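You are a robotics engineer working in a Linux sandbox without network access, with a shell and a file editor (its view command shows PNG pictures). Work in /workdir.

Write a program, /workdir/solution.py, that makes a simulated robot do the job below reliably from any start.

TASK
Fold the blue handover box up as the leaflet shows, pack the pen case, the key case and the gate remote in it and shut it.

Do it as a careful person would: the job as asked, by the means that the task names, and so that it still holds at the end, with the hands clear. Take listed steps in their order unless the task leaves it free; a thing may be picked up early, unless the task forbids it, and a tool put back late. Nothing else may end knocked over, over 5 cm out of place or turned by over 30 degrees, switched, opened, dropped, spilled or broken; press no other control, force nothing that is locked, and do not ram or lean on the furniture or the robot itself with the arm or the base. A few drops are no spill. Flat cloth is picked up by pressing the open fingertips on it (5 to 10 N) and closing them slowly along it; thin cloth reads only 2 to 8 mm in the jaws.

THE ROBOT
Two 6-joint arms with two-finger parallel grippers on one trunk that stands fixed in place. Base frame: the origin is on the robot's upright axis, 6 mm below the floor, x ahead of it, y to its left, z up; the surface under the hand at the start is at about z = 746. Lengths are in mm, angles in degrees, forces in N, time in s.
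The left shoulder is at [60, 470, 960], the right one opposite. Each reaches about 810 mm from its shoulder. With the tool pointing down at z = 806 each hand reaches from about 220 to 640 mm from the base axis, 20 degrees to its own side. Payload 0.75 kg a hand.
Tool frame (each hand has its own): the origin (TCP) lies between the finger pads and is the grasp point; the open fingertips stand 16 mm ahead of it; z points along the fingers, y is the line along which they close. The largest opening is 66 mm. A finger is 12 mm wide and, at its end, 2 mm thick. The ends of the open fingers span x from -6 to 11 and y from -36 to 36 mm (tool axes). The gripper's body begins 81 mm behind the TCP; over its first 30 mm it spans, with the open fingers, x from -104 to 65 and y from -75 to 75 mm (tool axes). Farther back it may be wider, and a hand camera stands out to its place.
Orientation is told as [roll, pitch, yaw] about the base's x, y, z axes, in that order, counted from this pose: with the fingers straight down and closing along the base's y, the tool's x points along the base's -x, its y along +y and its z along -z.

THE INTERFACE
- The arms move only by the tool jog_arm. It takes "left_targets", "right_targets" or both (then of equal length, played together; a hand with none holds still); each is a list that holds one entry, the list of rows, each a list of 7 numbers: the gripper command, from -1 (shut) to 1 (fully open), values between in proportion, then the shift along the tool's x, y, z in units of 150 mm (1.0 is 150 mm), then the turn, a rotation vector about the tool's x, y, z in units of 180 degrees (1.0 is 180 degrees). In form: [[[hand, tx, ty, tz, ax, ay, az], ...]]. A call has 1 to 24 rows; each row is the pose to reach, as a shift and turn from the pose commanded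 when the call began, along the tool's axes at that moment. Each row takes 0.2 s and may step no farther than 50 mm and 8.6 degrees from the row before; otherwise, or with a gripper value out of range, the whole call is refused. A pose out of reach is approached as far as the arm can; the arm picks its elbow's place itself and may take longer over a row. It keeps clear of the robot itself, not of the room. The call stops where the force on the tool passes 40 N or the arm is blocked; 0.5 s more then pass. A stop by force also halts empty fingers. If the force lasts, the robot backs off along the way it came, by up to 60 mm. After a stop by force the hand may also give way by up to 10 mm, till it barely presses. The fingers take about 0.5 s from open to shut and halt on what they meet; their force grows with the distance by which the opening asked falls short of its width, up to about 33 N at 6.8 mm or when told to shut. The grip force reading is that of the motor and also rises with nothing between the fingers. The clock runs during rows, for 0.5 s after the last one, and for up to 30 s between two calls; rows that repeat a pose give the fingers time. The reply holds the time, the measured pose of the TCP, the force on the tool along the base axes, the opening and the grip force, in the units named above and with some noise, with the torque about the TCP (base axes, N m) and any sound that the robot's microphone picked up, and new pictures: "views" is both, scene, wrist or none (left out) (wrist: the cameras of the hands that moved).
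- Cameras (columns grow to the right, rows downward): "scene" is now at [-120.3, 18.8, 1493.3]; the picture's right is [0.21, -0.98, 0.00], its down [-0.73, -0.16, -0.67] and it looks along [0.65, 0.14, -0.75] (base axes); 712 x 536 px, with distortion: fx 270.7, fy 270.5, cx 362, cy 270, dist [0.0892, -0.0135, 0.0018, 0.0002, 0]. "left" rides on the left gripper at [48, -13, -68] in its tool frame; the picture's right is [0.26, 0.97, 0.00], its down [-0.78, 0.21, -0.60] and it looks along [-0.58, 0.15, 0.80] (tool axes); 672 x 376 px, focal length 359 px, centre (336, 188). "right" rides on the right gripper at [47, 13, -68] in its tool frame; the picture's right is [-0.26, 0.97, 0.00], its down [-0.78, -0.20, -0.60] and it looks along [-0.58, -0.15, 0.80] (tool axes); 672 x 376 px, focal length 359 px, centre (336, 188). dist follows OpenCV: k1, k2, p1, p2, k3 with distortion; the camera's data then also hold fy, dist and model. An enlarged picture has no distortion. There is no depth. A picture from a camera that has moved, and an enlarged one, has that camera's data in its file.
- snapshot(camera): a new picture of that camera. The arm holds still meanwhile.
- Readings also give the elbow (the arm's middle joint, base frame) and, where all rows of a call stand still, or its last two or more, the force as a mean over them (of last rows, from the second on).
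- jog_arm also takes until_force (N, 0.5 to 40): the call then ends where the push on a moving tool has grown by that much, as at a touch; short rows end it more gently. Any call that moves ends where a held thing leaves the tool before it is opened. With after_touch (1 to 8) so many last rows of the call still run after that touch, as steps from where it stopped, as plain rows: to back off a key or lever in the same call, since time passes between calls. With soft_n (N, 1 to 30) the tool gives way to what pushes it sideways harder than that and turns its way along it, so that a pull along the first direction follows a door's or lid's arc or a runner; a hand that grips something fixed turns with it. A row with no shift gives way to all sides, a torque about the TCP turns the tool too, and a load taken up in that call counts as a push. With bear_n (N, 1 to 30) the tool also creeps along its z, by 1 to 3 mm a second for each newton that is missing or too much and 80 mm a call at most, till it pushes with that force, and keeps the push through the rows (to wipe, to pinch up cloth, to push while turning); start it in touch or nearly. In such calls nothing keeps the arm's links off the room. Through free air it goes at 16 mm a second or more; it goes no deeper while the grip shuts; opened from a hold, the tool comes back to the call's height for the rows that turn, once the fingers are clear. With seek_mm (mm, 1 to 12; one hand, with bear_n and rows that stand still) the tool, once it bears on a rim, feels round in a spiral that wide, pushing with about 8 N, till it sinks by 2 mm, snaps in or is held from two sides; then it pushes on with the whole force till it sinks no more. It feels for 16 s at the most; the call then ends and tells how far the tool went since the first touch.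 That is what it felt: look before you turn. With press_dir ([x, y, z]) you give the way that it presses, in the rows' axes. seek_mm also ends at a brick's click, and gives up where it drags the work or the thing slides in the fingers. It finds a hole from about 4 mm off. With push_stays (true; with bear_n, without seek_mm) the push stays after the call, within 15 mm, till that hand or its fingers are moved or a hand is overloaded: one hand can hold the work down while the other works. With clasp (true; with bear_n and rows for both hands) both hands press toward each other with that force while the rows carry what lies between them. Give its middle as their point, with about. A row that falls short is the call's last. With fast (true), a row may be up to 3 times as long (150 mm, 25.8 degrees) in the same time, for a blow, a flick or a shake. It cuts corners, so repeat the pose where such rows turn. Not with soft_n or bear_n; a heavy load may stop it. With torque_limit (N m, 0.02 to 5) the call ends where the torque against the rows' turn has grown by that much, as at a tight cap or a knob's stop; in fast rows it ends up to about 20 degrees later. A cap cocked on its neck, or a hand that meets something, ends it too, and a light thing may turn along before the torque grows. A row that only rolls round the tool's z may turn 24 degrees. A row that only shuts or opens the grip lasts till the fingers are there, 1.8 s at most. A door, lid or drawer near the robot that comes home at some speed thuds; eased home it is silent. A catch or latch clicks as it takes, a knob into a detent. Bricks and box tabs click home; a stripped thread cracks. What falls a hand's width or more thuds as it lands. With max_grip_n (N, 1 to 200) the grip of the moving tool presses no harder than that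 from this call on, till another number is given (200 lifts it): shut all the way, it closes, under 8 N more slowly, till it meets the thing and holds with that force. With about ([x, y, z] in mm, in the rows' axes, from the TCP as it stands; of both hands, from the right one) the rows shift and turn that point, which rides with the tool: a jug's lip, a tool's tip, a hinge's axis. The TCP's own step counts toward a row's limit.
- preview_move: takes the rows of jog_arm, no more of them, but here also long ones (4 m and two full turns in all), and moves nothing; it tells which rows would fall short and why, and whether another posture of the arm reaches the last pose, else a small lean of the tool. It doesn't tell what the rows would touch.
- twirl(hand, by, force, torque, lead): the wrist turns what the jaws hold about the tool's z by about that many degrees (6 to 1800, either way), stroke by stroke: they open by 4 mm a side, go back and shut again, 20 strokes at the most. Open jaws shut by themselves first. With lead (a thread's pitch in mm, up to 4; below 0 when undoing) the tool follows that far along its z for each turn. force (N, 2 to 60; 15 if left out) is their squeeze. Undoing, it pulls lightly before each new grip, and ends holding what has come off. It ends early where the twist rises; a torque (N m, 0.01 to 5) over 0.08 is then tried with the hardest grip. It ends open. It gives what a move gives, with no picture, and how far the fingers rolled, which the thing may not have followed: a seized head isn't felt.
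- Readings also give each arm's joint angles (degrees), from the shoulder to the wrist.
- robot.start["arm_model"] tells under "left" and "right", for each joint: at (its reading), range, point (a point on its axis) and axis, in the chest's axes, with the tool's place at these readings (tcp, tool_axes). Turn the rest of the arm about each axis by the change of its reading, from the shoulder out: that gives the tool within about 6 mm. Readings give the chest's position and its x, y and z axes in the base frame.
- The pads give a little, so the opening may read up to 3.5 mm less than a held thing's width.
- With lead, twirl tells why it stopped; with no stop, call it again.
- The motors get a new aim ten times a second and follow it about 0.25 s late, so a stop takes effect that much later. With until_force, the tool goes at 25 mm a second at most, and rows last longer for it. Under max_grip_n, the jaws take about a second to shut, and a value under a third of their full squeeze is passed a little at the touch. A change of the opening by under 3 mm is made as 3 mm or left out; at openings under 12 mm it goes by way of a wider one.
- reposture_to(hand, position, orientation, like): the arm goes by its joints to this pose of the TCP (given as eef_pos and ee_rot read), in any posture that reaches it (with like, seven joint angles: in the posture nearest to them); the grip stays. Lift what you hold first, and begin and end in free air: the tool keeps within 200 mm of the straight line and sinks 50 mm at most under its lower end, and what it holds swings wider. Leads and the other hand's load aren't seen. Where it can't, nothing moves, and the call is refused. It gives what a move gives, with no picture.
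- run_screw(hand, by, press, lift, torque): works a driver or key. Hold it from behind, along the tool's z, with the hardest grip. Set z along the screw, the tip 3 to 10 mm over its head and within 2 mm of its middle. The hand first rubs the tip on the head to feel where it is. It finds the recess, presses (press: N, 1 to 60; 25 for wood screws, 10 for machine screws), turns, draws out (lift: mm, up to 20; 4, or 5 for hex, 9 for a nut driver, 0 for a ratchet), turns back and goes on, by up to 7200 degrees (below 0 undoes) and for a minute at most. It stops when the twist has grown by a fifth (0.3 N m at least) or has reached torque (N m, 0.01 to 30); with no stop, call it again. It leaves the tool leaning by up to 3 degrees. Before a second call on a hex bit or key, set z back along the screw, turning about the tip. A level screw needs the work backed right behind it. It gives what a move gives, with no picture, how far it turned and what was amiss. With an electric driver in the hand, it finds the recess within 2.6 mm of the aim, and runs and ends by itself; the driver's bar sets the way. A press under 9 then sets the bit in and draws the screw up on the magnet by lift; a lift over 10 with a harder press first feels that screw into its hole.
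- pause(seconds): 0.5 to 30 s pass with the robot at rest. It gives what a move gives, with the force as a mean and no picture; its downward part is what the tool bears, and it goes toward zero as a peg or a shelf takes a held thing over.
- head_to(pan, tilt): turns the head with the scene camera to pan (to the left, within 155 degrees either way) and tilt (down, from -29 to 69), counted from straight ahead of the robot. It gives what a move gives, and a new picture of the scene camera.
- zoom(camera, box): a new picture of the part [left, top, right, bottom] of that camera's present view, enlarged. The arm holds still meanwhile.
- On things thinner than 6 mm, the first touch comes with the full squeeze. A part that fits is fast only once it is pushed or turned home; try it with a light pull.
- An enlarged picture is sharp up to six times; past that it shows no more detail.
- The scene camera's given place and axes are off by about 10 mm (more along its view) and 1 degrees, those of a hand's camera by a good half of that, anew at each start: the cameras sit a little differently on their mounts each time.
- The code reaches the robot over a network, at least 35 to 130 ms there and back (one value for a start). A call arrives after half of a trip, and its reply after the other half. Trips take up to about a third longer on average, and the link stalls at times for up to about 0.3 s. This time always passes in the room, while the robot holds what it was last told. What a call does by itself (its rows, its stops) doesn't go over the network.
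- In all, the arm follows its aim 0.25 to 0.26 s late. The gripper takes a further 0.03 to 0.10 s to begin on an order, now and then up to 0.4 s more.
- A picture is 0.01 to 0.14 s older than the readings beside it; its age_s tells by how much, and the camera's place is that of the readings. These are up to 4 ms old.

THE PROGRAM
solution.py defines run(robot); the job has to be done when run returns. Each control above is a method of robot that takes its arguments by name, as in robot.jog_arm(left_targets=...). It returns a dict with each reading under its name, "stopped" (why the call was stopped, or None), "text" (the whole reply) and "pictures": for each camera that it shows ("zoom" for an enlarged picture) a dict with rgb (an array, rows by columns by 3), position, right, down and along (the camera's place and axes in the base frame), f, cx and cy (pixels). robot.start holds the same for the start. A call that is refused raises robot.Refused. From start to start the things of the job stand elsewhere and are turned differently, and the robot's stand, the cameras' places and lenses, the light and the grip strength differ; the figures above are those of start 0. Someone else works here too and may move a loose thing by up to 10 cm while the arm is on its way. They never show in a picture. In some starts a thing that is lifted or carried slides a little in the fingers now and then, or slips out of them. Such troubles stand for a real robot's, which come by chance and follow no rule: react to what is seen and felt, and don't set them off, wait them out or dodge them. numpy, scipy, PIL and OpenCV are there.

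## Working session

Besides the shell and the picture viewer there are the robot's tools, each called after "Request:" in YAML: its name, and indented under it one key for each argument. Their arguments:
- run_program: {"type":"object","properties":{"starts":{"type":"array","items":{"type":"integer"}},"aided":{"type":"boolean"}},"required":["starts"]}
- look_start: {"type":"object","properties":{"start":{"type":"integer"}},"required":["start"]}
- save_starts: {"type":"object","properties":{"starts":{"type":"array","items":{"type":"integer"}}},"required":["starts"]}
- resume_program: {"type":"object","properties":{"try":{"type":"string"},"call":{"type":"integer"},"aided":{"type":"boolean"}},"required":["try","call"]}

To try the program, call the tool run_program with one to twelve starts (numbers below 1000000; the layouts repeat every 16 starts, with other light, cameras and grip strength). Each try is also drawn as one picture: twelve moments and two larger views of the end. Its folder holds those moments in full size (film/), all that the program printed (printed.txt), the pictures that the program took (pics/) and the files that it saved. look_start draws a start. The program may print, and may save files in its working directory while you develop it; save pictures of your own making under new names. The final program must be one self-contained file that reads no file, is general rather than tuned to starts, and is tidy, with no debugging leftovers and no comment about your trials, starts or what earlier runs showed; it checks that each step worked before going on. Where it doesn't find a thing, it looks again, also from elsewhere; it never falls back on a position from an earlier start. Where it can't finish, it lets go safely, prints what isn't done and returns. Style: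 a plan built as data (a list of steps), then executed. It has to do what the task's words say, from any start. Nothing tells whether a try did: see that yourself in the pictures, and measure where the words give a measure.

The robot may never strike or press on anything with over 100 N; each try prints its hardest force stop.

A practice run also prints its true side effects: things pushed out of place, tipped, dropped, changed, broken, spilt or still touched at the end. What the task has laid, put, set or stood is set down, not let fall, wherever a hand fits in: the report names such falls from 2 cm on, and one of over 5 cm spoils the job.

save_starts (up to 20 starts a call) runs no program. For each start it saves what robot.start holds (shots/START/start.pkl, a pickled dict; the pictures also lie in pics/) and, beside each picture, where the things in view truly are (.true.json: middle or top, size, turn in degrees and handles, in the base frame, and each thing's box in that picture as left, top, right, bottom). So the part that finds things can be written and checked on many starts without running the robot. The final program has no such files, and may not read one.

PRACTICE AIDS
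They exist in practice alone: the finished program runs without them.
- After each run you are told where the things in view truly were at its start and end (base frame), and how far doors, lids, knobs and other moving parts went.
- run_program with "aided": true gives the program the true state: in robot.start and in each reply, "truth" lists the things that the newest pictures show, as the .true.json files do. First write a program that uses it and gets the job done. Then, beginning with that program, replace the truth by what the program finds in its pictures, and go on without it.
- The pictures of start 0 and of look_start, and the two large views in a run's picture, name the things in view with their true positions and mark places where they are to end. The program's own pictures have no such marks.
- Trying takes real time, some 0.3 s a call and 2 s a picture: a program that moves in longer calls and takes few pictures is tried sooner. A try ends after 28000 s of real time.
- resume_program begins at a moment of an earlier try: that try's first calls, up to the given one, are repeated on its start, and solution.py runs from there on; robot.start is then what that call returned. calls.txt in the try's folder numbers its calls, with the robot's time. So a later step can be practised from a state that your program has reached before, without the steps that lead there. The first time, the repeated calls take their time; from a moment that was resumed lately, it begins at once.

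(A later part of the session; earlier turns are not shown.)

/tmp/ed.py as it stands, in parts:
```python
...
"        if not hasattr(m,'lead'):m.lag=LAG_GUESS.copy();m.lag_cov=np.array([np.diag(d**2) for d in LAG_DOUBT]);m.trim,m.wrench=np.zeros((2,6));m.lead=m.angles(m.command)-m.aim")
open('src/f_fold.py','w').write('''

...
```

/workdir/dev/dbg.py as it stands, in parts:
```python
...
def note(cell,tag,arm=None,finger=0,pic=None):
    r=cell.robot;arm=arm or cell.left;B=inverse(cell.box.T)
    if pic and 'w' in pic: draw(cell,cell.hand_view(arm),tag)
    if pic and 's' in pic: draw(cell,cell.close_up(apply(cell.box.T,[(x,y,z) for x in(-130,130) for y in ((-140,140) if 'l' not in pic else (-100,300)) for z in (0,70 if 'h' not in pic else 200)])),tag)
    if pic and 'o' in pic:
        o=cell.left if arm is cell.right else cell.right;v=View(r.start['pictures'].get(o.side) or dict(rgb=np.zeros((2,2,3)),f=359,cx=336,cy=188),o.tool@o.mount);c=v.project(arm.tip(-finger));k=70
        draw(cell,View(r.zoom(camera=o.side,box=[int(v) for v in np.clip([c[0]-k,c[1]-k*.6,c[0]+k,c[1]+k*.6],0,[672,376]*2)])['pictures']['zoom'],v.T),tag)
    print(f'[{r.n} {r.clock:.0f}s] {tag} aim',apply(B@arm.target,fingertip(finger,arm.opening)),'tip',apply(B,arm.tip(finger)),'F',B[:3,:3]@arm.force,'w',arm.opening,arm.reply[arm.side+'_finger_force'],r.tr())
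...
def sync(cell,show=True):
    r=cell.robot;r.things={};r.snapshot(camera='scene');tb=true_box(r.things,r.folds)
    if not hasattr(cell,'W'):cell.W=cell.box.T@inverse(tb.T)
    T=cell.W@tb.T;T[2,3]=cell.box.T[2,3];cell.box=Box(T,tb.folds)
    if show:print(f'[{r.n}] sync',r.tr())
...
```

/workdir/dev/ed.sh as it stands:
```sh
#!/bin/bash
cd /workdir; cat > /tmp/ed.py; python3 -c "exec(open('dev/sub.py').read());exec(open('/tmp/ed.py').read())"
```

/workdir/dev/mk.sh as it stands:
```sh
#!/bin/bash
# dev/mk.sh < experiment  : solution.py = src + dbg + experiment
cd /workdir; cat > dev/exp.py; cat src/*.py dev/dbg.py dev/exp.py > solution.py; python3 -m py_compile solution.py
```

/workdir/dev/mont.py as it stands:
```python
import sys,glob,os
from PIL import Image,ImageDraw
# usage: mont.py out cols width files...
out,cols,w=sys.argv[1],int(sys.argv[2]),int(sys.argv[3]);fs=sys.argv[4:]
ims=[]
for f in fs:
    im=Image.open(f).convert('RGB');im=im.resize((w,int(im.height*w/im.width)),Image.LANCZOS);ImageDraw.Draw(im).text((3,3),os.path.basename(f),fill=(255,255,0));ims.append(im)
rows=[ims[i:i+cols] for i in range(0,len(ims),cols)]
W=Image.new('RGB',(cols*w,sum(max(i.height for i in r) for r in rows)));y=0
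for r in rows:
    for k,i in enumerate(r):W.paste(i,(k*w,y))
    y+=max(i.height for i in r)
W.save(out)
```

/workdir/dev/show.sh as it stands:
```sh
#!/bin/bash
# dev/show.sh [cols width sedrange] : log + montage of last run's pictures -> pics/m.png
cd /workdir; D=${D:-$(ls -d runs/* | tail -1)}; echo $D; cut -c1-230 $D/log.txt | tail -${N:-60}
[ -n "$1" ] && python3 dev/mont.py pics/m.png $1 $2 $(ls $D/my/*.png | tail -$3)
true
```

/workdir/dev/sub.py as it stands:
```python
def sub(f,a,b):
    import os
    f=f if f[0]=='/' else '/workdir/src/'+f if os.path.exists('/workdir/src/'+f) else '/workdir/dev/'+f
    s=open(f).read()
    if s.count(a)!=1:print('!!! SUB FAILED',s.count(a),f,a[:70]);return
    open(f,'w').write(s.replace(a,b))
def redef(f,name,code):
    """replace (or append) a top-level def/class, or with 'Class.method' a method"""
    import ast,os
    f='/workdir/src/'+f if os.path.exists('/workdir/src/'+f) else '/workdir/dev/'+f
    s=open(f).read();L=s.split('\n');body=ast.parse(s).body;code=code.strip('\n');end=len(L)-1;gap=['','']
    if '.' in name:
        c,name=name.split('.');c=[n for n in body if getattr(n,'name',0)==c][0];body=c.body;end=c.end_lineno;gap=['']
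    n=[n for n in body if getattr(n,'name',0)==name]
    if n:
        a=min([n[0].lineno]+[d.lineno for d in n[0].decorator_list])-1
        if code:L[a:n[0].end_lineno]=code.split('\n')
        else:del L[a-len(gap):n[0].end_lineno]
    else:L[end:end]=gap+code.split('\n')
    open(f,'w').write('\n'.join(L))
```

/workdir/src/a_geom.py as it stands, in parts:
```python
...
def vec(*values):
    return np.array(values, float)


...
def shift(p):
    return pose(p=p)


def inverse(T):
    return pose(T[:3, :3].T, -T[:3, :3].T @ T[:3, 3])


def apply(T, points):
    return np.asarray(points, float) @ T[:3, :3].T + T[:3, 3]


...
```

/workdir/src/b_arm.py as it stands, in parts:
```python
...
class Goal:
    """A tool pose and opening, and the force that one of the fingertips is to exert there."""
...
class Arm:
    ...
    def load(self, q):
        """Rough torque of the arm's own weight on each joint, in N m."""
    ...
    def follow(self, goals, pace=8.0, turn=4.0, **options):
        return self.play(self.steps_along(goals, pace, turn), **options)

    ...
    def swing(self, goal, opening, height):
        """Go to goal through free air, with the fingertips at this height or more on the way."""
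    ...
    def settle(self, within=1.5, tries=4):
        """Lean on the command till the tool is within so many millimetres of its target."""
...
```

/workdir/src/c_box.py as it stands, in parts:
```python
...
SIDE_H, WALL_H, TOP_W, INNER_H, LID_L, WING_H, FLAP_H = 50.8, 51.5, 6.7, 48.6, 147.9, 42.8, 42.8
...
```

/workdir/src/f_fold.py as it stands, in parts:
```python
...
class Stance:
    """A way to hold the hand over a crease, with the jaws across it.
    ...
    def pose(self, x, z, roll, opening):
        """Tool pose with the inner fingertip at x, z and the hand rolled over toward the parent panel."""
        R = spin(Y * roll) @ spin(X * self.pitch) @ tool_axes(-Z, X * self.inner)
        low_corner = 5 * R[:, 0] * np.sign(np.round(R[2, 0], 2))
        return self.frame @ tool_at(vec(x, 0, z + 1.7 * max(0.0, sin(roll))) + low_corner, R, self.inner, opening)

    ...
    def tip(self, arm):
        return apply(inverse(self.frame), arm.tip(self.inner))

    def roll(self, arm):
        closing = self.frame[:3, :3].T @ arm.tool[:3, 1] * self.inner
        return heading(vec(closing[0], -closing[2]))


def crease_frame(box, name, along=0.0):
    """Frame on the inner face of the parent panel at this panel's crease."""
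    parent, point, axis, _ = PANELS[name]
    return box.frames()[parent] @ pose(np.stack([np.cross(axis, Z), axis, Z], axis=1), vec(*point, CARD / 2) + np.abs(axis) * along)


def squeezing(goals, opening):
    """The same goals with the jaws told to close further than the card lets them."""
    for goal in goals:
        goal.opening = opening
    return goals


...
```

```bash
cd /workdir && for r in 018 019 020 021; do echo $r; grep -v TXT runs/${r}_start0/log.txt | cut -c1-170 | head -24; done
```

```text
018
[46 104s] press aim [-80.1   0.    1. ] tip [-80.5  -0.7   2.5] F [-2.1  1.5  7.9] w 65.7 0.0 box[464, 194, 748],-6,t0 
[49 106s] close aim [-81.    0.   -2.5] tip [-80.8  -1.    2.3] F [-9.2  6.  21.3] w 62.0 7.4 box[464, 194, 748],-6,t0 
[51 107s] roll 1 aim [-81.4   0.   -2.5] tip [-79.   -2.6   2.3] F [-7.7  3.2 11.4] w 61.1 3.8 box[467, 192, 748],-6,t0 L=1.5
[53 108s] roll 0 aim [-81.4   0.   -2.5] tip [-78.8  -2.9   2.5] F [-6.   3.5 10.7] w 61.1 3.6 box[467, 192, 748],-6,t0 L=2.8
[55 109s] roll -1 aim [-81.4   0.   -2.5] tip [-78.8  -2.9   2.5] F [-5.5  2.2 11.2] w 61.1 4.1 box[467, 192, 748],-6,t0 L=3.6
[57 110s] roll -2 aim [-81.4   0.   -2.5] tip [-78.8  -2.7   2.5] F [-6.1  3.1 10.6] w 61.1 3.1 box[467, 192, 748],-6,t0 L=4.9
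[59 111s] roll -4 aim [-81.4   0.   -2.5] tip [-78.5  -2.8   2.6] F [-5.9  3.4 10.1] w 61.1 2.9 box[467, 192, 748],-6,t0 L=7.2
[61 112s] roll -6 aim [-81.4   0.   -2.5] tip [-78.6  -2.8   2.7] F [-6.2  3.4 12.3] w 61.1 2.9 box[467, 192, 748],-6,t0 L=9.3
[63 114s] roll -8 aim [-85.2   0.   -1.9] tip [-80.3  -2.7   2.5] F [-1.6 -0.2  7.5] w 53.5 0.0 box[466, 192, 748],-6,t0 
[65 115s] roll -12 aim [-85.4   0.   -1.6] tip [-80.4  -2.9   2.6] F [-2.6  1.9  7.2] w 53.1 0.1 box[466, 192, 748],-6,t0 
[66 116s] open aim [-79.    0.    9.1] tip [-74.8  -0.2  11.9] F [ 2.5 -1.5 -2.3] w 66.0 0.2 box[468, 192, 748],-6,t0 
[67 118s] up aim [-79.    0.   59.1] tip [-76.6   1.8  60.5] F [ 0.5 -0.3 -3.7] w 66.0 0.1 box[468, 192, 748],-6,t0 
019
[46 104s] press aim [-80.1   0.    1. ] tip [-80.7  -0.6   2.4] F [-2.5  1.7  8.3] w 65.7 0.0 box[464, 194, 748],-6,t0 
[48 106s] close aim [-80.8   0.   -2.5] tip [-80.9  -0.8   2.3] F [-8.3  5.8 20.9] w 62.4 9.2 box[463, 194, 748],-6,t0 
[49 108s] roll 0 aim [-81.6   0.   -5. ] tip [-78.9  -2.8   2.3] F [-9.3  5.6 18.5] w 60.7 8.6 box[467, 193, 748],-6,t0 L=2.6
[50 109s] roll -4 aim [-81.8   0.   -5.1] tip [-78.6  -3.1   2.4] F [-7.4  3.7 15.9] w 60.4 9.9 box[467, 192, 748],-6,t0 L=7.1
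[52 110s] roll -8 aim [-81.9   0.   -5.2] tip [-78.5  -3.    2.7] F [-6.4  3.9 14.7] w 60.1 9.0 box[467, 192, 748],-6,t0 L=12.0
[53 112s] roll -12 aim [-82.1   0.   -5.3] tip [-78.8  -3.    2.7] F [-7.1  3.7 14.3] w 59.7 9.4 box[467, 192, 748],-6,t0 L=16.9
[55 113s] roll -16 aim [-82.2   0.   -5.4] tip [-78.5  -3.2   2.7] F [-6.7  4.4 17.3] w 59.4 8.4 box[467, 192, 748],-6,t0 L=21.7
[56 115s] roll -22 aim [-84.6   0.   -4.5] tip [-83.6  -3.9   3.1] F [-6.3  3.2 14.2] w 54.1 7.1 box[467, 192, 748],-6,t0 L=27.4
[58 117s] roll -30 aim [-86.5   0.   -3.2] tip [-84.4  -4.4   3.3] F [-5.5  2.6 10. ] w 49.2 0.0 box[469, 192, 748],-5,t0 L=8.4
[60 118s] open aim [-79.2   0.    4.6] tip [-77.5   0.    6.7] F [ 5.9 -2.9 -2.9] w 66.0 0.2 box[472, 192, 748],-5,t0 L=8.4
[61 120s] up aim [-79.2   0.   54.6] tip [-77.7   0.4  55.7] F [ 0.1 -0.3 -2.8] w 66.0 0.2 box[472, 192, 748],-5,t0 L=8.4
[63 126s] up aim [-79.2   0.   54.6] tip [-77.7   0.4  55.7] F [ 0.1 -0.3 -2.8] w 66.0 0.2 box[472, 192, 748],-5,t0 L=8.4
020
[45 103s] press aim [-85.1   0.    1. ] tip [-86.9   0.8   2.2] F [-3.1  2.9 10.3] w 62.7 0.0 box[464, 194, 748],-6,t0 
[47 111s] close aim [-86.8   0.   -1.1] tip [-85.7  -1.    2.4] F [-3.8  3.4 14.2] w 55.4 8.9 box[465, 192, 748],-6,t0 
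[49 114s] roll -20 aim [-86.2   0.   -0.6] tip [-83.9  -3.2   2.6] F [-7.8  4.7 17.4] w 52.8 9.2 box[469, 191, 748],-6,t0 L=23.5
[51 116s] roll -35 aim [-87.9   0.    1.1] tip [-87.7  -3.9   3.5] F [-7.5  4.2 16. ] w 48.2 9.6 box[469, 191, 748],-6,t0 L=36.9
[53 118s] roll -50 aim [-87.4  -0.    1.9] tip [-87.1  -4.5   4.1] F [-6.7  2.8 15.8] w 47.9 7.6 box[469, 191, 748],-6,t0 L=52.0
[55 119s] open aim [-81.8  -0.   10.2] tip [-84.9  -3.6   4.2] F [ 7.8 -3.3 -2.5] w 65.3 0.1 box[470, 191, 748],-6,t0 L=21.8
[58 122s] up aim [-84.8   2.1  50.2] tip [-84.8   2.1  50.2] F [ 3.  -0.6 -4.6] w 65.3 0.1 box[470, 191, 748],-6,t0 L=21.8
SAVED half at call 58
[62 129s] down aim [-87.8   0.    1. ] tip [-86.3  -1.7   2.5] F [-5.   3.5  3.1] w 56.4 0.0 box[470, 191, 748],-6,t0 L=21.8
[64 132s] close aim [-93.9   0.    1. ] tip [-90.4  -1.7   2.8] F [-5.7  4.  13.9] w 44.2 10.0 box[467, 190, 748],-6,t0 L=21.5
[66 134s] roll -20 aim [-90.7   0.    1.1] tip [-87.7  -3.2   3.4] F [-4.9  3.7 15.6] w 43.6 9.4 box[469, 189, 748],-6,t0 L=41.8
[68 136s] roll -40 aim [-90.7   0.    1.2] tip [-86.9  -3.6   3.8] F [-1.3  0.1 12.9] w 43.6 9.8 box[469, 189, 748],-6,t0 L=61.8
[70 137s] open aim [-82.1  -0.    9. ] tip [-84.6  -1.8   4.1] F [ 6.1 -4.  -1.7] w 66.0 0.1 box[471, 189, 748],-6,t0 L=28.3
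[73 140s] up aim [-80.3  -0.3  51. ] tip [-80.3  -0.3  51. ] F [ 1.2 -0.2 -3.7] w 66.0 0.0 box[471, 189, 748],-6,t0 L=28.3
SAVED two at call 73
021
[77 146s] down aim [-90.1   0.    1. ] tip [-88.3  -0.2   2.4] F [-4.   2.5  3.8] w 55.8 0.0 box[471, 189, 748],-6,t0 L=28.3
   M [  73.5  137.9 -117. ]
[80 149s] close aim [-112.5    0.     1. ] tip [-97.1  -3.1  12.1] F [ 3.5  0.2 13.5] w 2.0 32.8 box[467, 190, 748],-6,t0 L=86.1
   M [ -36.9 -231.3   15. ]
[82 153s] roll -25 aim [-97.1   0.    1. ] tip [-91.4  -3.4  11. ] F [-1.9 -0.3  8.8] w 2.0 33.0 box[467, 189, 748],-6,t0 L=112.8
   M [ 263.3 -395.1  -60.2]
[84 156s] back aim [-96.8  -0.    1. ] tip [-87.9  -1.    2.5] F [ 4.7 -1.8  7.2] w 50.5 0.6 box[474, 189, 748],-5,t0 L=56.4
   M [122.6 181.6 147.8]
[87 159s] close aim [-104.3    0.     1. ] tip [-94.7  -3.3   2.4] F [ 0.   0.8 12. ] w 2.0 33.0 box[468, 187, 748],-6,t0 L=88.6
   M [ 78.2 -26.8 -21.1]
[89 162s] roll -25 aim [-94.6   0.    0.9] tip [-92.   -4.4   2.8] F [-7.9  4.3 12.1] w 2.3 33.0 box[470, 186, 748],-6,t0 L=108.1
   M [ -69.8 -986.1  107. ]
[91 165s] back aim [-94.8  -0.    1. ] tip [-85.4  -4.4   2.5] F [ 5.1 -3.3  7.4] w 49.8 1.2 box[476, 186, 748],-5,t0 L=57.7
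   M [147.8 190.4 117.4]
[94 168s] close aim [-103.9    0.     1. ] tip [-92.6  -5.2   2.4] F [ 1.2 -0.3 12. ] w 2.0 32.8 box[470, 184, 748],-7,t0 L=88.6
   M [ 54.8 -81.7 -34.1]
[96 171s] roll -50 aim [-92.6   0.    1. ] tip [-88.9  -7.    3.3] F [-2.6 -0.6 13.7] w 2.0 33.6 box[470, 183, 748],-6,t0 L=136.3 R=0.5 LF=-3.2 RF=0.5 LB=-3.2
   M [ 158.  -554.1 -148.9]
[98 175s] back aim [-92.4  -0.    1. ] tip [-88.3  -5.6   2.3] F [ 3.6 -3.3  7. ] w 50.5 0.4 box[472, 184, 748],-6,t0 L=70.5 R=0.5 LF=-1.0 RF~0.5 LB=-1.0
   M [126.9 106.4 130.2]
[101 178s] up aim [-91.7  -1.8  72.3] tip [-91.7  -1.8  72.3] F [-0.2  0.5 -3.4] w 50.5 0.0 box[469, 186, 748],-6,t0 L=70.3 R=0.5 LF=-1.0 RF~0.5 LB=-1.0
   M [-129.6 -205.     7. ]
SAVED three at call 101
[103 209s] later aim [-91.7  -1.8  72.3] tip [-91.7  -1.8  72.3] F [-0.2  0.5 -3.4] w 50.5 0.0 box[469, 186, 748],-6,t0 L=70.3 R=0.5 LF=-1.0 RF~0.5 LB=-1.0
```

```bash
cd /workdir && dev/ed.sh <<'E'
redef('f_fold.py','Stance.path','''
    def path(self, *keys, drag=0.0):
        """Goals through keys of (x, z, roll, opening, press), close enough to follow in straight lines."""
        goals, way = [], self.frame[:3, :3] @ vec(drag, 0, -1)
        for a, b in zip(keys, keys[1:]):
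            count = 1 + int(np.abs(np.subtract(b, a)).max() / 3.01)
            goals += [Goal(self.pose(*key[:4]), key[3], way * key[4], self.inner) for key in np.linspace(a, b, count + 1)[1:]]
        return goals
''')
E
dev/mk.sh <<'E'
@experiment
def run(robot):
    cell=load(robot,'010_start0/state_cal.pkl');a,b=cell.left,cell.right;arm=a
    sync(cell)
    stance=Stance(crease_frame(cell.box,('side',1),30),0,-1);length=SIDE_H;P=22
    x, wide, dip = 8.0, length + 15, -2.2
    arm.swing(stance.pose(x, 9, dip, wide), wide, cell.table + 90)
    arm.settle(2)
    arm.follow(stance.path((x, 9, dip, wide, 0), (x, 0, dip, wide, 0), (x, 0, dip, wide, P-4)), pace=2)
    N=lambda t:note(cell, f'{t} {stance.roll(arm):.1f} o{apply(inverse(stance.frame),arm.tip(-stance.inner))[::2]}', arm, stance.inner)
    N('pressed')
    stance.frame = stance.frame @ shift(Z * np.clip(stance.tip(arm)[2], -3, 3))
    dip += np.clip(dip - stance.roll(arm), -2, 2)
    arm.follow(stance.path((x, 0, dip, wide, P), (x, 0, dip, length + x+2, P)))
    N('near')
    arm.follow(squeezing(stance.path((x, 0, dip, length+x+1, P), (x, 0, dip, length + x+1, P),drag=.2),length-15),max_grip_n=14);N('pinched')
    r=dip
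    for r1,g in ((5,14),(11,20),(17,22),(24,27),(32,27),(40,27),(48,27)):
        arm.follow(squeezing(stance.path((x, 0, r, length + x-r*.08, P), (x, 0, r1, length + x-r1*.08, P),drag=.2), arm.grip),max_grip_n=g);r=r1;N('roll')
        if arm.opening<40:break
    arm.reply = arm.robot.pause(seconds=4);N('held')
    arm.follow(stance.path((x, 0, r, length + 4, P), (x, 0, r - 6, length + 10, 10), (x, 0, 0, length + 10, P)));N('back')
    for w in(48,40,30,20,10,0):
        arm.follow(stance.path((x,0,0,arm.grip,P),(x if w>10 else 4,0,0,w,P)));N('close')
E
```

```text
(no output)
```

Request:
resume_program:
  try: "010_start0"
  call: 40
  aided: true

```text
start 0: the program ran to its end; ended at 125 s after 21 calls; force stops 0; side effects: keybox right side is still touched; picture: runs/032_start0/film.png
truly, at the start (base frame, mm): blue handover box middle [463.0, 194.0, 748.0], turned -6.0 degrees; pen case middle [538.0, -149.0, 761.0], turned -81.0 degrees; blue handover box inside top [464.0, 196.0, 749.0], turned -6.0 degrees; key case middle [408.0, -139.0, 761.0], turned -78.0 degrees; gate remote middle [477.0, -176.0, 760.0], turned -90.0 degrees; blue handover box left front ear middle [333.0, 103.0, 748.0], turned to -0.0 degrees (shut 90.0, open 0.0); blue handover box left side middle [344.0, 207.0, 748.0], turned to 0.0 degrees (shut 90.0, open 0.0); handover goods tray middle [475.0, -156.0, 751.0], turned -83.0 degrees; blue handover box front wall middle [452.0, 90.0, 748.0], turned to -0.0 degrees (shut 90.0, open 0.0); blue handover box wall top middle [449.0, 61.0, 748.0], turned to -0.0 degrees (shut 90.0, open 0.0); blue handover box left back ear middle [356.0, 311.0, 748.0], turned to 0.0 degrees (shut 90.0, open 0.0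); blue handover box inner wall middle [446.0, 33.0, 748.0], turned to -0.0 degrees (shut 90.0, open 0.0); blue handover box back wall middle [475.0, 298.0, 748.0], turned to -0.0 degrees (shut 90.0, open 0.0); blue handover box right front ear middle [571.0, 77.0, 748.0], turned to -0.0 degrees (shut 90.0, open 0.0); blue handover box right side middle [582.0, 181.0, 748.0], turned to 0.0 degrees (shut 90.0, open 0.0); blue handover box left lid wing middle [377.0, 412.0, 748.0], turned to 0.0 degrees (shut 90.0, open 0.0)
truly, at the end (base frame, mm): blue handover box middle [452.0, 195.0, 748.0], turned -6.0 degrees; gate remote middle [477.0, -176.0, 760.0], turned -90.0 degrees; blue handover box back wall middle [464.0, 300.0, 748.0], turned to 0.0 degrees (shut 90.0, open 0.0); blue handover box right lid wing middle [583.0, 390.0, 748.0], turned to 0.0 degrees (shut 90.0, open 0.0); blue handover box lid middle [474.0, 398.0, 748.0], turned to -0.0 degrees (shut 90.0, open 0.0); blue handover box left back ear middle [345.0, 312.0, 748.0], turned to 0.0 degrees (shut 90.0, open 0.0); handover box leaflet middle [829.0, 181.0, 879.0], turned -79.0 degrees; blue handover box left lid wing middle [366.0, 413.0, 748.0], turned to 0.0 degrees (shut 90.0, open 0.0); blue handover box lid flap middle [484.0, 493.0, 748.0], turned to 0.0 degrees (shut 90.0, open 0.0); handover goods tray middle [475.0, -156.0, 751.0], turned -83.0 degrees
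truly, parts that move: blue handover box left front ear turns from 90 (shut) to 0 (open) degrees: -0 at the start, -0 to -0 on the way, -0 at the end; blue handover box left side turns from 90 (shut) to 0 (open) degrees: 0 at the start, 0 to 0 on the way, 0 at the end; blue handover box front wall turns from 90 (shut) to 0 (open) degrees: -0 at the start, -0 to 0.1 on the way, 0.1 at the end; blue handover box wall top turns from 90 (shut) to 0 (open) degrees: -0 at the start, -0 to -0 on the way, 0 at the end; blue handover box left back ear turns from 90 (shut) to 0 (open) degrees: 0 at the start, 0 to 0 on the way, 0 at the end; blue handover box inner wall turns from 90 (shut) to 0 (open) degrees: -0 at the start, -0 to -0 on the way, -0 at the end; blue handover box back wall turns from 90 (shut) to 0 (open) degrees: -0 at the start, -0 to -0 on the way, 0 at the end; blue handover box right front ear turns from 90 (shut) to 0 (open) degrees: -0 at the start, -0 to 0.1 on the way, 0.1 at the end
```

```bash
cd /workdir && dev/show.sh
```

```text
runs/032_start0
[41] sync box[463, 194, 748],-6,t0 
[48 100s] pressed -1.7 o[-59.5  -0.8] aim [85.9 30.   1.5] tip [87.5 31.   2.7] F [-5.9  2.  16.6] w 66.0 0.0 box[463, 194, 748],-6,t0 
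[49 102s] near -2.2 o[-54.7  -2.4] aim [85.9 30.   2.7] tip [87.7 31.2  2.6] F [ 7.9 -2.4 14.4] w 61.1 0.2 box[464, 194, 748],-6,t0 
[50 103s] pinched -2.6 o[-48.8  -2.3] aim [89.1 30.   2.5] tip [89.3 30.9  2.7] F [ 0.3  1.6 14.3] w 53.5 12.6 box[460, 194, 748],-6,t0 
[51 105s] roll 4.4 o[-43.8   4.1] aim [90.1 30.   3.2] tip [87.8 31.3  2.9] F [11.2 -1.4 14.2] w 50.2 12.6 box[456, 194, 748],-6,t0 R=6.8
[52 106s] roll 9.2 o[-31.9   5.9] aim [96.5 30.   5. ] tip [89.7 31.2  2.7] F [ 5.8 -0.5 15.6] w 36.6 0.2 box[454, 194, 748],-6,t0 
[53 110s] held 9.4 o[-31.9   6.1] aim [96.5 30.   5. ] tip [89.8 31.2  2.8] F [ 4.8  0.6 16.3] w 36.6 0.0 box[454, 194, 748],-6,t0 
[54 112s] back -0.0 o[-49.7  -0.4] aim [86.  30.   2.7] tip [83.  28.1  2.4] F [-7.7  1.8 18. ] w 60.7 1.1 box[448, 194, 748],-6,t0 
[55 114s] close 0.1 o[-39.    0.1] aim [85.9 30.   2.7] tip [84.8 28.   2.7] F [ 7.6 -3.6 14.3] w 48.2 1.6 box[450, 195, 748],-6,t0 
[56 115s] close 0.4 o[-31.6  -0. ] aim [86.2 30.   2.7] tip [86.  28.1  2.4] F [ 7.4 -4.2 14.6] w 39.6 0.0 box[451, 195, 748],-6,t0 
[57 117s] close 0.6 o[-22.1   0.1] aim [86.1 30.   2.7] tip [86.4 28.   2.5] F [ 9.5 -3.2 13.3] w 29.7 0.1 box[452, 195, 748],-6,t0 
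[58 118s] close 0.8 o[-14.7   0.5] aim [85.1 30.   2.7] tip [86.9 27.9  2.9] F [ 5.6 -2.3 12.6] w 21.8 0.2 box[452, 195, 748],-6,t0 
[59 120s] close 0.3 o[-5.4 -0. ] aim [89.4 30.   2.7] tip [88.2 28.2  2.6] F [ 7.9 -3.5 13.8] w 11.2 2.9 box[453, 195, 748],-6,t0 
[60 122s] close 0.3 o[5.1 0. ] aim [90.  30.   2.7] tip [88.9 28.8  2.7] F [ 7.5 -2.6 14.6] w 0.0 18.2 box[452, 195, 748],-6,t0 
```

```bash
cd /workdir && dev/mk.sh <<'E'
@experiment
def run(robot):
    cell=load(robot,'010_start0/state_cal.pkl');a,b=cell.left,cell.right;arm=a
    sync(cell)
    stance=Stance(crease_frame(cell.box,('side',1),30),0,-1);length=SIDE_H;P=32
    x, wide, dip = 10.0, length + 15, -2.2
    arm.swing(stance.pose(x, 9, dip, wide), wide, cell.table + 90)
    arm.settle(1.5)
    arm.follow(stance.path((x, 9, dip, wide, 0), (x, 0, dip, wide, 0), (x, 0, dip, wide, 18)), pace=2)
    N=lambda t:note(cell, f'{t} {stance.roll(arm):.1f} o{apply(inverse(stance.frame),arm.tip(-stance.inner))[::2]}', arm, stance.inner)
    N('pressed')
    stance.frame = stance.frame @ shift(Z * np.clip(stance.tip(arm)[2], -3, 3))
    dip += np.clip(dip - stance.roll(arm), -2, 2)
    arm.follow(stance.path((x, 0, dip, wide, 18), (x, 0, dip, wide, P)));N('full')
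    arm.follow(squeezing(stance.path((x, 0, dip, wide, P), (x, 0, dip, length + x+1, P)),length),max_grip_n=7);N('near')
    w=arm.opening;r=dip
    for r1,g in ((dip,5),(5,5),(10,5),(14,5),(18,8),(24,8),(32,8),(40,11),(48,11)):
        arm.follow(squeezing(stance.path((x, 0, r, w-r*.1, P), (x, 0, r1, w-r1*.1, P),drag=.15), w-g),turn=1.5,max_grip_n=200);r=r1;N('roll')
        if arm.reply['left_finger_force']<2:break
    arm.reply = arm.robot.pause(seconds=4);N('held')
    P=22
    arm.follow(stance.path((x, 0, r, length + 4, P), (x, 0, r - 6, length + 10, 10), (x, 0, 0, length + 10, P)));N('back')
    for w in(48,40,30,20,10,0):
        arm.follow(stance.path((x,0,0,arm.grip,P),(x,0,0,w,P)));N('close')
E
```

```text
(no output)
```

Request:
resume_program:
  try: "010_start0"
  call: 40
  aided: true

```text
start 0: the program ran to its end; ended at 128 s after 23 calls; force stops 0; side effects: keybox right side is still touched; picture: runs/033_start0/film.png
truly, at the start (base frame, mm): blue handover box middle [463.0, 194.0, 748.0], turned -6.0 degrees; pen case middle [538.0, -149.0, 761.0], turned -81.0 degrees; blue handover box inside top [464.0, 196.0, 749.0], turned -6.0 degrees; key case middle [408.0, -139.0, 761.0], turned -78.0 degrees; gate remote middle [477.0, -176.0, 760.0], turned -90.0 degrees; blue handover box left front ear middle [333.0, 103.0, 748.0], turned to -0.0 degrees (shut 90.0, open 0.0); blue handover box left side middle [344.0, 207.0, 748.0], turned to 0.0 degrees (shut 90.0, open 0.0); handover goods tray middle [475.0, -156.0, 751.0], turned -83.0 degrees; blue handover box front wall middle [452.0, 90.0, 748.0], turned to -0.0 degrees (shut 90.0, open 0.0); blue handover box wall top middle [449.0, 61.0, 748.0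], turned to -0.0 degrees (shut 90.0, open 0.0); blue handover box left back ear middle [356.0, 311.0, 748.0], turned to 0.0 degrees (shut 90.0, open 0.0); blue handover box inner wall middle [446.0, 33.0, 748.0], turned to -0.0 degrees (shut 90.0, open 0.0); blue handover box back wall middle [475.0, 298.0, 748.0], turned to -0.0 degrees (shut 90.0, open 0.0); blue handover box right front ear middle [571.0, 77.0, 748.0], turned to -0.0 degrees (shut 90.0, open 0.0); blue handover box right side middle [582.0, 181.0, 748.0], turned to 0.0 degrees (shut 90.0, open 0.0); blue handover box left lid wing middle [377.0, 412.0, 748.0], turned to 0.0 degrees (shut 90.0, open 0.0)
truly, at the end (base frame, mm): blue handover box middle [441.0, 198.0, 748.0], turned -5.0 degrees; gate remote middle [477.0, -176.0, 760.0], turned -90.0 degrees; blue handover box back wall middle [451.0, 303.0, 748.0], turned to 0.1 degrees (shut 90.0, open 0.0); blue handover box right lid wing middle [569.0, 395.0, 748.0], turned to 0.1 degrees (shut 90.0, open 0.0); blue handover box lid middle [460.0, 402.0, 748.0], turned to -0.1 degrees (shut 90.0, open 0.0); blue handover box left back ear middle [332.0, 313.0, 748.0], turned to 0.0 degrees (shut 90.0, open 0.0); handover box leaflet middle [829.0, 181.0, 879.0], turned -79.0 degrees; blue handover box left lid wing middle [352.0, 415.0, 748.0], turned to 0.0 degrees (shut 90.0, open 0.0); blue handover box lid flap middle [469.0, 496.0, 748.0], turned to 0.0 degrees (shut 90.0, open 0.0); handover goods tray middle [475.0, -156.0, 751.0], turned -83.0 degrees
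truly, parts that move: blue handover box left front ear turns from 90 (shut) to 0 (open) degrees: -0 at the start, -0 to -0 on the way, -0 at the end; blue handover box left side turns from 90 (shut) to 0 (open) degrees: 0 at the start, 0 to 0 on the way, 0 at the end; blue handover box front wall turns from 90 (shut) to 0 (open) degrees: -0 at the start, -0 to 0.1 on the way, 0 at the end; blue handover box wall top turns from 90 (shut) to 0 (open) degrees: -0 at the start, -0 to -0 on the way, -0 at the end; blue handover box left back ear turns from 90 (shut) to 0 (open) degrees: 0 at the start, 0 to 0.1 on the way, 0 at the end; blue handover box inner wall turns from 90 (shut) to 0 (open) degrees: -0 at the start, -0 to -0 on the way, -0 at the end; blue handover box back wall turns from 90 (shut) to 0 (open) degrees: -0 at the start, -0 to 0.1 on the way, 0.1 at the end; blue handover box right front ear turns from 90 (shut) to 0 (open) degrees: -0 at the start, -0 to 0.2 on the way, 0.2 at the end
```

```bash
cd /workdir && dev/show.sh
```

```text
runs/033_start0
[41] sync box[463, 194, 748],-6,t0 
[47 99s] pressed -1.8 o[-57.5  -1. ] aim [83.9 30.   1.5] tip [85.5 30.5  2.6] F [-7.9  3.1 16.9] w 66.0 0.0 box[463, 194, 748],-6,t0 
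[48 101s] full -1.8 o[-57.6  -2.1] aim [83.9 30.   2.6] tip [85.7 30.7  2.6] F [ 8.  -4.  33.3] w 66.0 0.0 box[463, 194, 748],-6,t0 
[49 102s] near -1.8 o[-52.7  -1.9] aim [84.3 30.   2.6] tip [85.6 30.5  2.7] F [ 7.8 -3.  23.4] w 61.1 6.0 box[464, 194, 748],-6,t0 R=0.5
[50 104s] roll -2.0 o[-52.2  -1.9] aim [84.1 30.   2.6] tip [85.1 30.6  2.8] F [ 1.5  1.8 19.9] w 61.1 16.5 box[463, 194, 748],-6,t0 R=0.3
[51 106s] roll 4.6 o[-49.1   4.9] aim [84.6 30.   2.8] tip [83.8 31.1  2.7] F [15.5 -3.2 20.8] w 59.4 11.2 box[461, 195, 748],-6,t0 R=8.1
[52 107s] roll 9.3 o[-45.9   9.7] aim [84.5 30.   3. ] tip [81.6 31.4  2.7] F [15.1 -2.2 21.7] w 59.1 10.6 box[459, 195, 748],-6,t0 R=13.8
[53 108s] roll 12.8 o[-43.1  13.2] aim [84.5 30.   3.1] tip [79.9 31.6  2.9] F [13.7 -3.1 20.5] w 58.7 9.1 box[458, 195, 748],-6,t0 R=17.8
[54 110s] roll 16.4 o[-35.6  14.9] aim [88.  30.   4.4] tip [80.8 31.8  3.2] F [12.4 -1.6 22.9] w 50.8 0.0 box[455, 195, 748],-6,t0 R=2.4
[55 114s] held 16.4 o[-35.4  15. ] aim [87.9 30.   4.4] tip [80.3 31.8  3.1] F [ 9.4 -1.3 23.8] w 51.2 0.2 box[455, 195, 748],-5,t0 R=2.4
[56 117s] back -0.4 o[-47.8  -0.5] aim [84.3 30.   2.6] tip [81.7 30.8  2.5] F [-10.8   3.   21. ] w 60.1 2.7 box[455, 195, 748],-6,t0 R=2.4
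[57 118s] close 0.7 o[-42.1   0.7] aim [82.7 30.   2.6] tip [85.6 30.8  2.7] F [10.4 -3.8 12.5] w 50.5 8.1 box[454, 195, 748],-6,t0 R=3.9
[58 120s] close 0.9 o[-33.8   1.3] aim [82.9 30.   2.6] tip [85.6 32.2  3.3] F [ 1.  -0.1 11.2] w 42.2 6.6 box[446, 196, 748],-5,t0 R=3.8
[59 121s] close 0.9 o[-23.8   0.5] aim [84.1 30.   2.6] tip [88.1 33.2  2.6] F [12.4 -3.8 12.7] w 29.7 0.3 box[442, 198, 748],-5,t0 
[60 122s] close 0.8 o[-14.2   0.3] aim [84.2 30.   2.6] tip [88.7 33.1  2.6] F [10.8 -3.8 12.7] w 19.5 0.0 box[443, 198, 748],-5,t0 
[61 124s] close 0.8 o[-2.3  0. ] aim [84.4 30.   2.6] tip [87.1 33.2  2.5] F [ 4.9 -0.4 13.1] w 9.2 0.0 box[441, 198, 748],-5,t0 
[62 125s] close 0.8 o[7.3 0. ] aim [84.  30.   2.6] tip [86.7 33.5  2.6] F [10.9 -3.1 13.6] w 0.0 23.9 box[441, 198, 748],-5,t0 
```

```bash
cd /workdir && dev/mk.sh <<'E'
@experiment
def run(robot):
  cell=load(robot,'010_start0/state_cal.pkl');a,b=cell.left,cell.right;arm=a
  for name,al,length,x0,rolls in ((('wing',1),220,WING_H,3,[(8,14,20,26,34,44)]),(('side',1),30,SIDE_H,7,[(6,12),(8,14,20,26,34,44)])):
    sync(cell)
    stance=Stance(crease_frame(cell.box,name,al),0,-1);P=30
    x, wide, dip = x0, length + 13, -2.4*50/length
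    arm.swing(stance.pose(x, 9, dip, wide), wide, cell.table + 90)
    arm.settle(1.5)
    arm.follow(stance.path((x, 9, dip, wide, 0), (x, 0, dip, wide, 0), (x, 0, dip, wide, 18)), pace=2)
    N=lambda t:note(cell, f'{t} {stance.roll(arm):.1f} o{apply(inverse(stance.frame),arm.tip(-stance.inner))[::2]}', arm, stance.inner)
    N('pressed')
    stance.frame = stance.frame @ shift(Z * np.clip(stance.tip(arm)[2], -3, 3))
    dip += np.clip(dip - stance.roll(arm), -2, 2)
    for rs in rolls:
      arm.follow(squeezing(stance.path((x, 0, dip, wide, 20), (x, 0, dip, length + x+1, P)),length-12),max_grip_n=10);N('near')
      w=arm.opening;r=dip
      for r1 in rs:
        arm.follow(squeezing(stance.path((x, 0, r, w-r*.05, P), (x, 0, r1, w-r1*.05, P),drag=.08), arm.grip),turn=1.5);r=r1;N('roll')
        if arm.reply['left_finger_force']<2:break
      arm.reply = arm.robot.pause(seconds=8);N('held')
      arm.follow(stance.path((x, 0, r, w, P), (x, 0, r - 6, wide, 10), (x, 0, dip, wide, 20)));N('back')
    arm.follow(stance.path((x, 0, dip, wide, 0),(x,40,dip,wide,0)))
E
```

```text
(no output)
```

Request:
resume_program:
  try: "010_start0"
  call: 40
  aided: true

```text
start 0: the program ran to its end; ended at 111 s after 13 calls; force stops 0; side effects: keybox lid is still touched; keybox right dust is still touched; picture: runs/034_start0/film.png
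truly, at the start (base frame, mm): blue handover box middle [463.0, 194.0, 748.0], turned -6.0 degrees; pen case middle [538.0, -149.0, 761.0], turned -81.0 degrees; blue handover box inside top [464.0, 196.0, 749.0], turned -6.0 degrees; key case middle [408.0, -139.0, 761.0], turned -78.0 degrees; gate remote middle [477.0, -176.0, 760.0], turned -90.0 degrees; blue handover box left front ear middle [333.0, 103.0, 748.0], turned to -0.0 degrees (shut 90.0, open 0.0); blue handover box left side middle [344.0, 207.0, 748.0], turned to 0.0 degrees (shut 90.0, open 0.0); handover goods tray middle [475.0, -156.0, 751.0], turned -83.0 degrees; blue handover box front wall middle [452.0, 90.0, 748.0], turned to -0.0 degrees (shut 90.0, open 0.0); blue handover box wall top middle [449.0, 61.0, 748.0], turned to -0.0 degrees (shut 90.0, open 0.0); blue handover box left back ear middle [356.0, 311.0, 748.0], turned to 0.0 degrees (shut 90.0, open 0.0); blue handover box inner wall middle [446.0, 33.0, 748.0], turned to -0.0 degrees (shut 90.0, open 0.0); blue handover box back wall middle [475.0, 298.0, 748.0], turned to -0.0 degrees (shut 90.0, open 0.0); blue handover box right front ear middle [571.0, 77.0, 748.0], turned to -0.0 degrees (shut 90.0, open 0.0); blue handover box right side middle [582.0, 181.0, 748.0], turned to 0.0 degrees (shut 90.0, open 0.0); blue handover box left lid wing middle [377.0, 412.0, 748.0], turned to 0.0 degrees (shut 90.0, open 0.0)
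truly, at the end (base frame, mm): blue handover box middle [461.0, 194.0, 748.0], turned -6.0 degrees; gate remote middle [477.0, -176.0, 760.0], turned -90.0 degrees; blue handover box right lid wing middle [589.0, 389.0, 758.0], turned to 31.0 degrees (shut 90.0, open 0.0); blue handover box lid middle [482.0, 397.0, 748.0], turned to 0.0 degrees (shut 90.0, open 0.0); blue handover box lid flap middle [492.0, 492.0, 748.0], turned to 0.1 degrees (shut 90.0, open 0.0); blue handover box back wall middle [472.0, 298.0, 748.0], turned to -0.0 degrees (shut 90.0, open 0.0); blue handover box left lid wing middle [374.0, 412.0, 748.0], turned to 0.0 degrees (shut 90.0, open 0.0); blue handover box left back ear middle [353.0, 310.0, 748.0], turned to -0.0 degrees (shut 90.0, open 0.0); handover box leaflet middle [829.0, 181.0, 879.0], turned -79.0 degrees
truly, parts that move: blue handover box left front ear turns from 90 (shut) to 0 (open) degrees: -0 at the start, -0 to -0 on the way, -0 at the end; blue handover box left side turns from 90 (shut) to 0 (open) degrees: 0 at the start, 0 to 0 on the way, -0 at the end; blue handover box front wall turns from 90 (shut) to 0 (open) degrees: -0 at the start, -0 to -0 on the way, -0 at the end; blue handover box wall top turns from 90 (shut) to 0 (open) degrees: -0 at the start, -0 to -0 on the way, -0 at the end; blue handover box left back ear turns from 90 (shut) to 0 (open) degrees: 0 at the start, 0 to 0 on the way, -0 at the end; blue handover box inner wall turns from 90 (shut) to 0 (open) degrees: -0 at the start, -0 to -0 on the way, -0 at the end; blue handover box back wall turns from 90 (shut) to 0 (open) degrees: -0 at the start, -0.1 to -0 on the way, -0 at the end; blue handover box right front ear turns from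 90 (shut) to 0 (open) degrees: -0 at the start, -0 to -0 on the way, 0 at the end
```

```bash
cd /workdir && dev/show.sh
```

```text
runs/034_start0
[41] sync box[463, 194, 748],-6,t0 
[47 99s] pressed -2.6 o[-54.2  -1.9] aim [ 86.1 220.    1.5] tip [ 86.8 220.7   2.1] F [-2.5  0.3 18.1] w 57.1 0.6 box[463, 194, 748],-6,t0 
[48 101s] near -2.6 o[-44.3  -2. ] aim [ 86.7 220.    2.1] tip [ 87.1 220.5   2.2] F [ 4.9 -0.3 19.9] w 46.9 9.3 box[464, 194, 748],-6,t0 RW=0.4
[49 103s] roll 7.9 o[-41.    6.7] aim [ 86.8 220.    2.4] tip [ 85.  220.7   2.5] F [12.   0.8 21.1] w 46.2 10.2 box[463, 194, 748],-6,t0 RW=12.1
[50 105s] roll 13.2 o[-38.3  11. ] aim [ 86.8 220.    2.6] tip [ 83.3 220.8   2.6] F [12.5  0.1 19. ] w 45.9 8.3 box[462, 194, 748],-6,t0 RW=18.1
[51 107s] roll 19.3 o[-36.5  15.6] aim [ 86.9 220.    2.8] tip [ 83.3 220.7   2.7] F [12.1 -0.6 20.5] w 45.5 9.7 box[461, 194, 748],-6,t0 RW=24.7
[52 109s] roll 24.9 o[-34.1  19.8] aim [ 86.9 220.    3. ] tip [ 82.8 220.9   2.9] F [13.3  0.2 19.6] w 45.2 8.3 box[461, 194, 748],-6,t0 RW=31.0
ile "solution.py", line 876, in run
    try: f(robot)
         ~^^^^^^^
  File "solution.py", line 917, in run
    arm.follow(squeezing(stance.path((x, 0, r, w-r*.05, P), (x, 0, r1, w-r1*.05, P),drag=.08), arm.grip),turn=1.5);r=r1;N('roll')
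    ~~~~~~~~~~^^^^^^^^^^^^^^^^^^^^^^^^^^^^^^^^^^^^^^^^^^^^^^^^^^^^^^^^^^^^^^^^^^^^^^^^^^^^^^^^^^^^^^^^^^^^^^^^^^^^
  File "solution.py", line 297, in follow
    return self.play(self.steps_along(goals, pace, turn), **options)
                     ~~~~~~~~~~~~~~~~^^^^^^^^^^^^^^^^^^^
  File "solution.py", line 256, in steps_along
    raise Trouble(f"the {self.side} arm cannot reach its next pose")
<run_path>.Trouble: the left arm cannot reach its next pose
```

```bash
cd /workdir && python3 - <<'E'
s=open('dev/exp.py').read()
s=s.replace("""((('wing',1),220,WING_H,3,[(8,14,20,26,34,44)]),(('side',1),30,SIDE_H,7,[(6,12),(8,14,20,26,34,44)]))""","""((('side',1),30,SIDE_H,3,[(8,12,16,20,26,34,44),(14,26,44)]),(('side',-1),0,SIDE_H,8,[(8,12,16,20,26,34,44),(14,26,44)]))""")
s=s.replace("0,-1);P=30","0,-name[1]);P=30")
open('/tmp/e2.py','w').write(s)
E
dev/mk.sh < /tmp/e2.py
```

```text
(no output)
```

Request:
resume_program:
  try: "010_start0"
  call: 40
  aided: true

```text
start 0: the program ran to its end; ended at 101 s after 7 calls; force stops 0; side effects: keybox is still touched; picture: runs/035_start0/film.png
truly, at the start (base frame, mm): blue handover box middle [463.0, 194.0, 748.0], turned -6.0 degrees; pen case middle [538.0, -149.0, 761.0], turned -81.0 degrees; blue handover box inside top [464.0, 196.0, 749.0], turned -6.0 degrees; key case middle [408.0, -139.0, 761.0], turned -78.0 degrees; gate remote middle [477.0, -176.0, 760.0], turned -90.0 degrees; blue handover box left front ear middle [333.0, 103.0, 748.0], turned to -0.0 degrees (shut 90.0, open 0.0); blue handover box left side middle [344.0, 207.0, 748.0], turned to 0.0 degrees (shut 90.0, open 0.0); handover goods tray middle [475.0, -156.0, 751.0], turned -83.0 degrees; blue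 handover box front wall middle [452.0, 90.0, 748.0], turned to -0.0 degrees (shut 90.0, open 0.0); blue handover box wall top middle [449.0, 61.0, 748.0], turned to -0.0 degrees (shut 90.0, open 0.0); blue handover box left back ear middle [356.0, 311.0, 748.0], turned to 0.0 degrees (shut 90.0, open 0.0); blue handover box inner wall middle [446.0, 33.0, 748.0], turned to -0.0 degrees (shut 90.0, open 0.0); blue handover box back wall middle [475.0, 298.0, 748.0], turned to -0.0 degrees (shut 90.0, open 0.0); blue handover box right front ear middle [571.0, 77.0, 748.0], turned to -0.0 degrees (shut 90.0, open 0.0); blue handover box right side middle [582.0, 181.0, 748.0], turned to 0.0 degrees (shut 90.0, open 0.0); blue handover box left lid wing middle [377.0, 412.0, 748.0], turned to 0.0 degrees (shut 90.0, open 0.0)
truly, at the end (base frame, mm): blue handover box middle [463.0, 194.0, 748.0], turned -6.0 degrees; gate remote middle [477.0, -176.0, 760.0], turned -90.0 degrees; blue handover box back wall middle [475.0, 298.0, 748.0], turned to 0.0 degrees (shut 90.0, open 0.0); blue handover box right lid wing middle [594.0, 389.0, 748.0], turned to 0.0 degrees (shut 90.0, open 0.0); blue handover box lid middle [486.0, 397.0, 748.0], turned to -0.0 degrees (shut 90.0, open 0.0); handover box leaflet middle [829.0, 181.0, 879.0], turned -79.0 degrees; blue handover box left back ear middle [356.0, 311.0, 748.0], turned to 0.0 degrees (shut 90.0, open 0.0); blue handover box left lid wing middle [377.0, 412.0, 748.0], turned to -0.0 degrees (shut 90.0, open 0.0); blue handover box lid flap middle [496.0, 492.0, 748.0], turned to -0.0 degrees (shut 90.0, open 0.0); handover goods tray middle [475.0, -156.0, 751.0], turned -83.0 degrees
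truly, parts that move: blue handover box left front ear turns from 90 (shut) to 0 (open) degrees: -0 at the start, -0 to -0 on the way, -0 at the end; blue handover box left side turns from 90 (shut) to 0 (open) degrees: 0 at the start, 0 to 0 on the way, -0 at the end; blue handover box front wall turns from 90 (shut) to 0 (open) degrees: -0 at the start, -0 to -0 on the way, -0 at the end; blue handover box wall top turns from 90 (shut) to 0 (open) degrees: -0 at the start, -0 to -0 on the way, -0 at the end; blue handover box left back ear turns from 90 (shut) to 0 (open) degrees: 0 at the start, 0 to 0 on the way, 0 at the end; blue handover box inner wall turns from 90 (shut) to 0 (open) degrees: -0 at the start, -0 to -0 on the way, -0 at the end; blue handover box back wall turns from 90 (shut) to 0 (open) degrees: -0 at the start, -0 to -0 on the way, 0 at the end; blue handover box right front ear turns from 90 (shut) to 0 (open) degrees: -0 at the start, -0 to -0 on the way, -0 at the end
```

```bash
cd /workdir && dev/show.sh
```

```text
runs/035_start0
[41] sync box[463, 194, 748],-6,t0 
[46 99s] pressed -1.4 o[-63.8  -0.6] aim [89.9 30.   1.5] tip [91.9 29.6  2.5] F [-5.8  2.2 16.8] w 66.0 0.0 box[463, 194, 748],-6,t0 
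  File "solution.py", line 876, in run
    try: f(robot)
         ~^^^^^^^
  File "solution.py", line 914, in run
    arm.follow(squeezing(stance.path((x, 0, dip, wide, 20), (x, 0, dip, length + x+1, P)),length-12),max_grip_n=10);N('near')
    ~~~~~~~~~~^^^^^^^^^^^^^^^^^^^^^^^^^^^^^^^^^^^^^^^^^^^^^^^^^^^^^^^^^^^^^^^^^^^^^^^^^^^^^^^^^^^^^^^^^^^^^^^^^^^^^
  File "solution.py", line 297, in follow
    return self.play(self.steps_along(goals, pace, turn), **options)
                     ~~~~~~~~~~~~~~~~^^^^^^^^^^^^^^^^^^^
  File "solution.py", line 256, in steps_along
    raise Trouble(f"the {self.side} arm cannot reach its next pose")
<run_path>.Trouble: the left arm cannot reach its next pose
```

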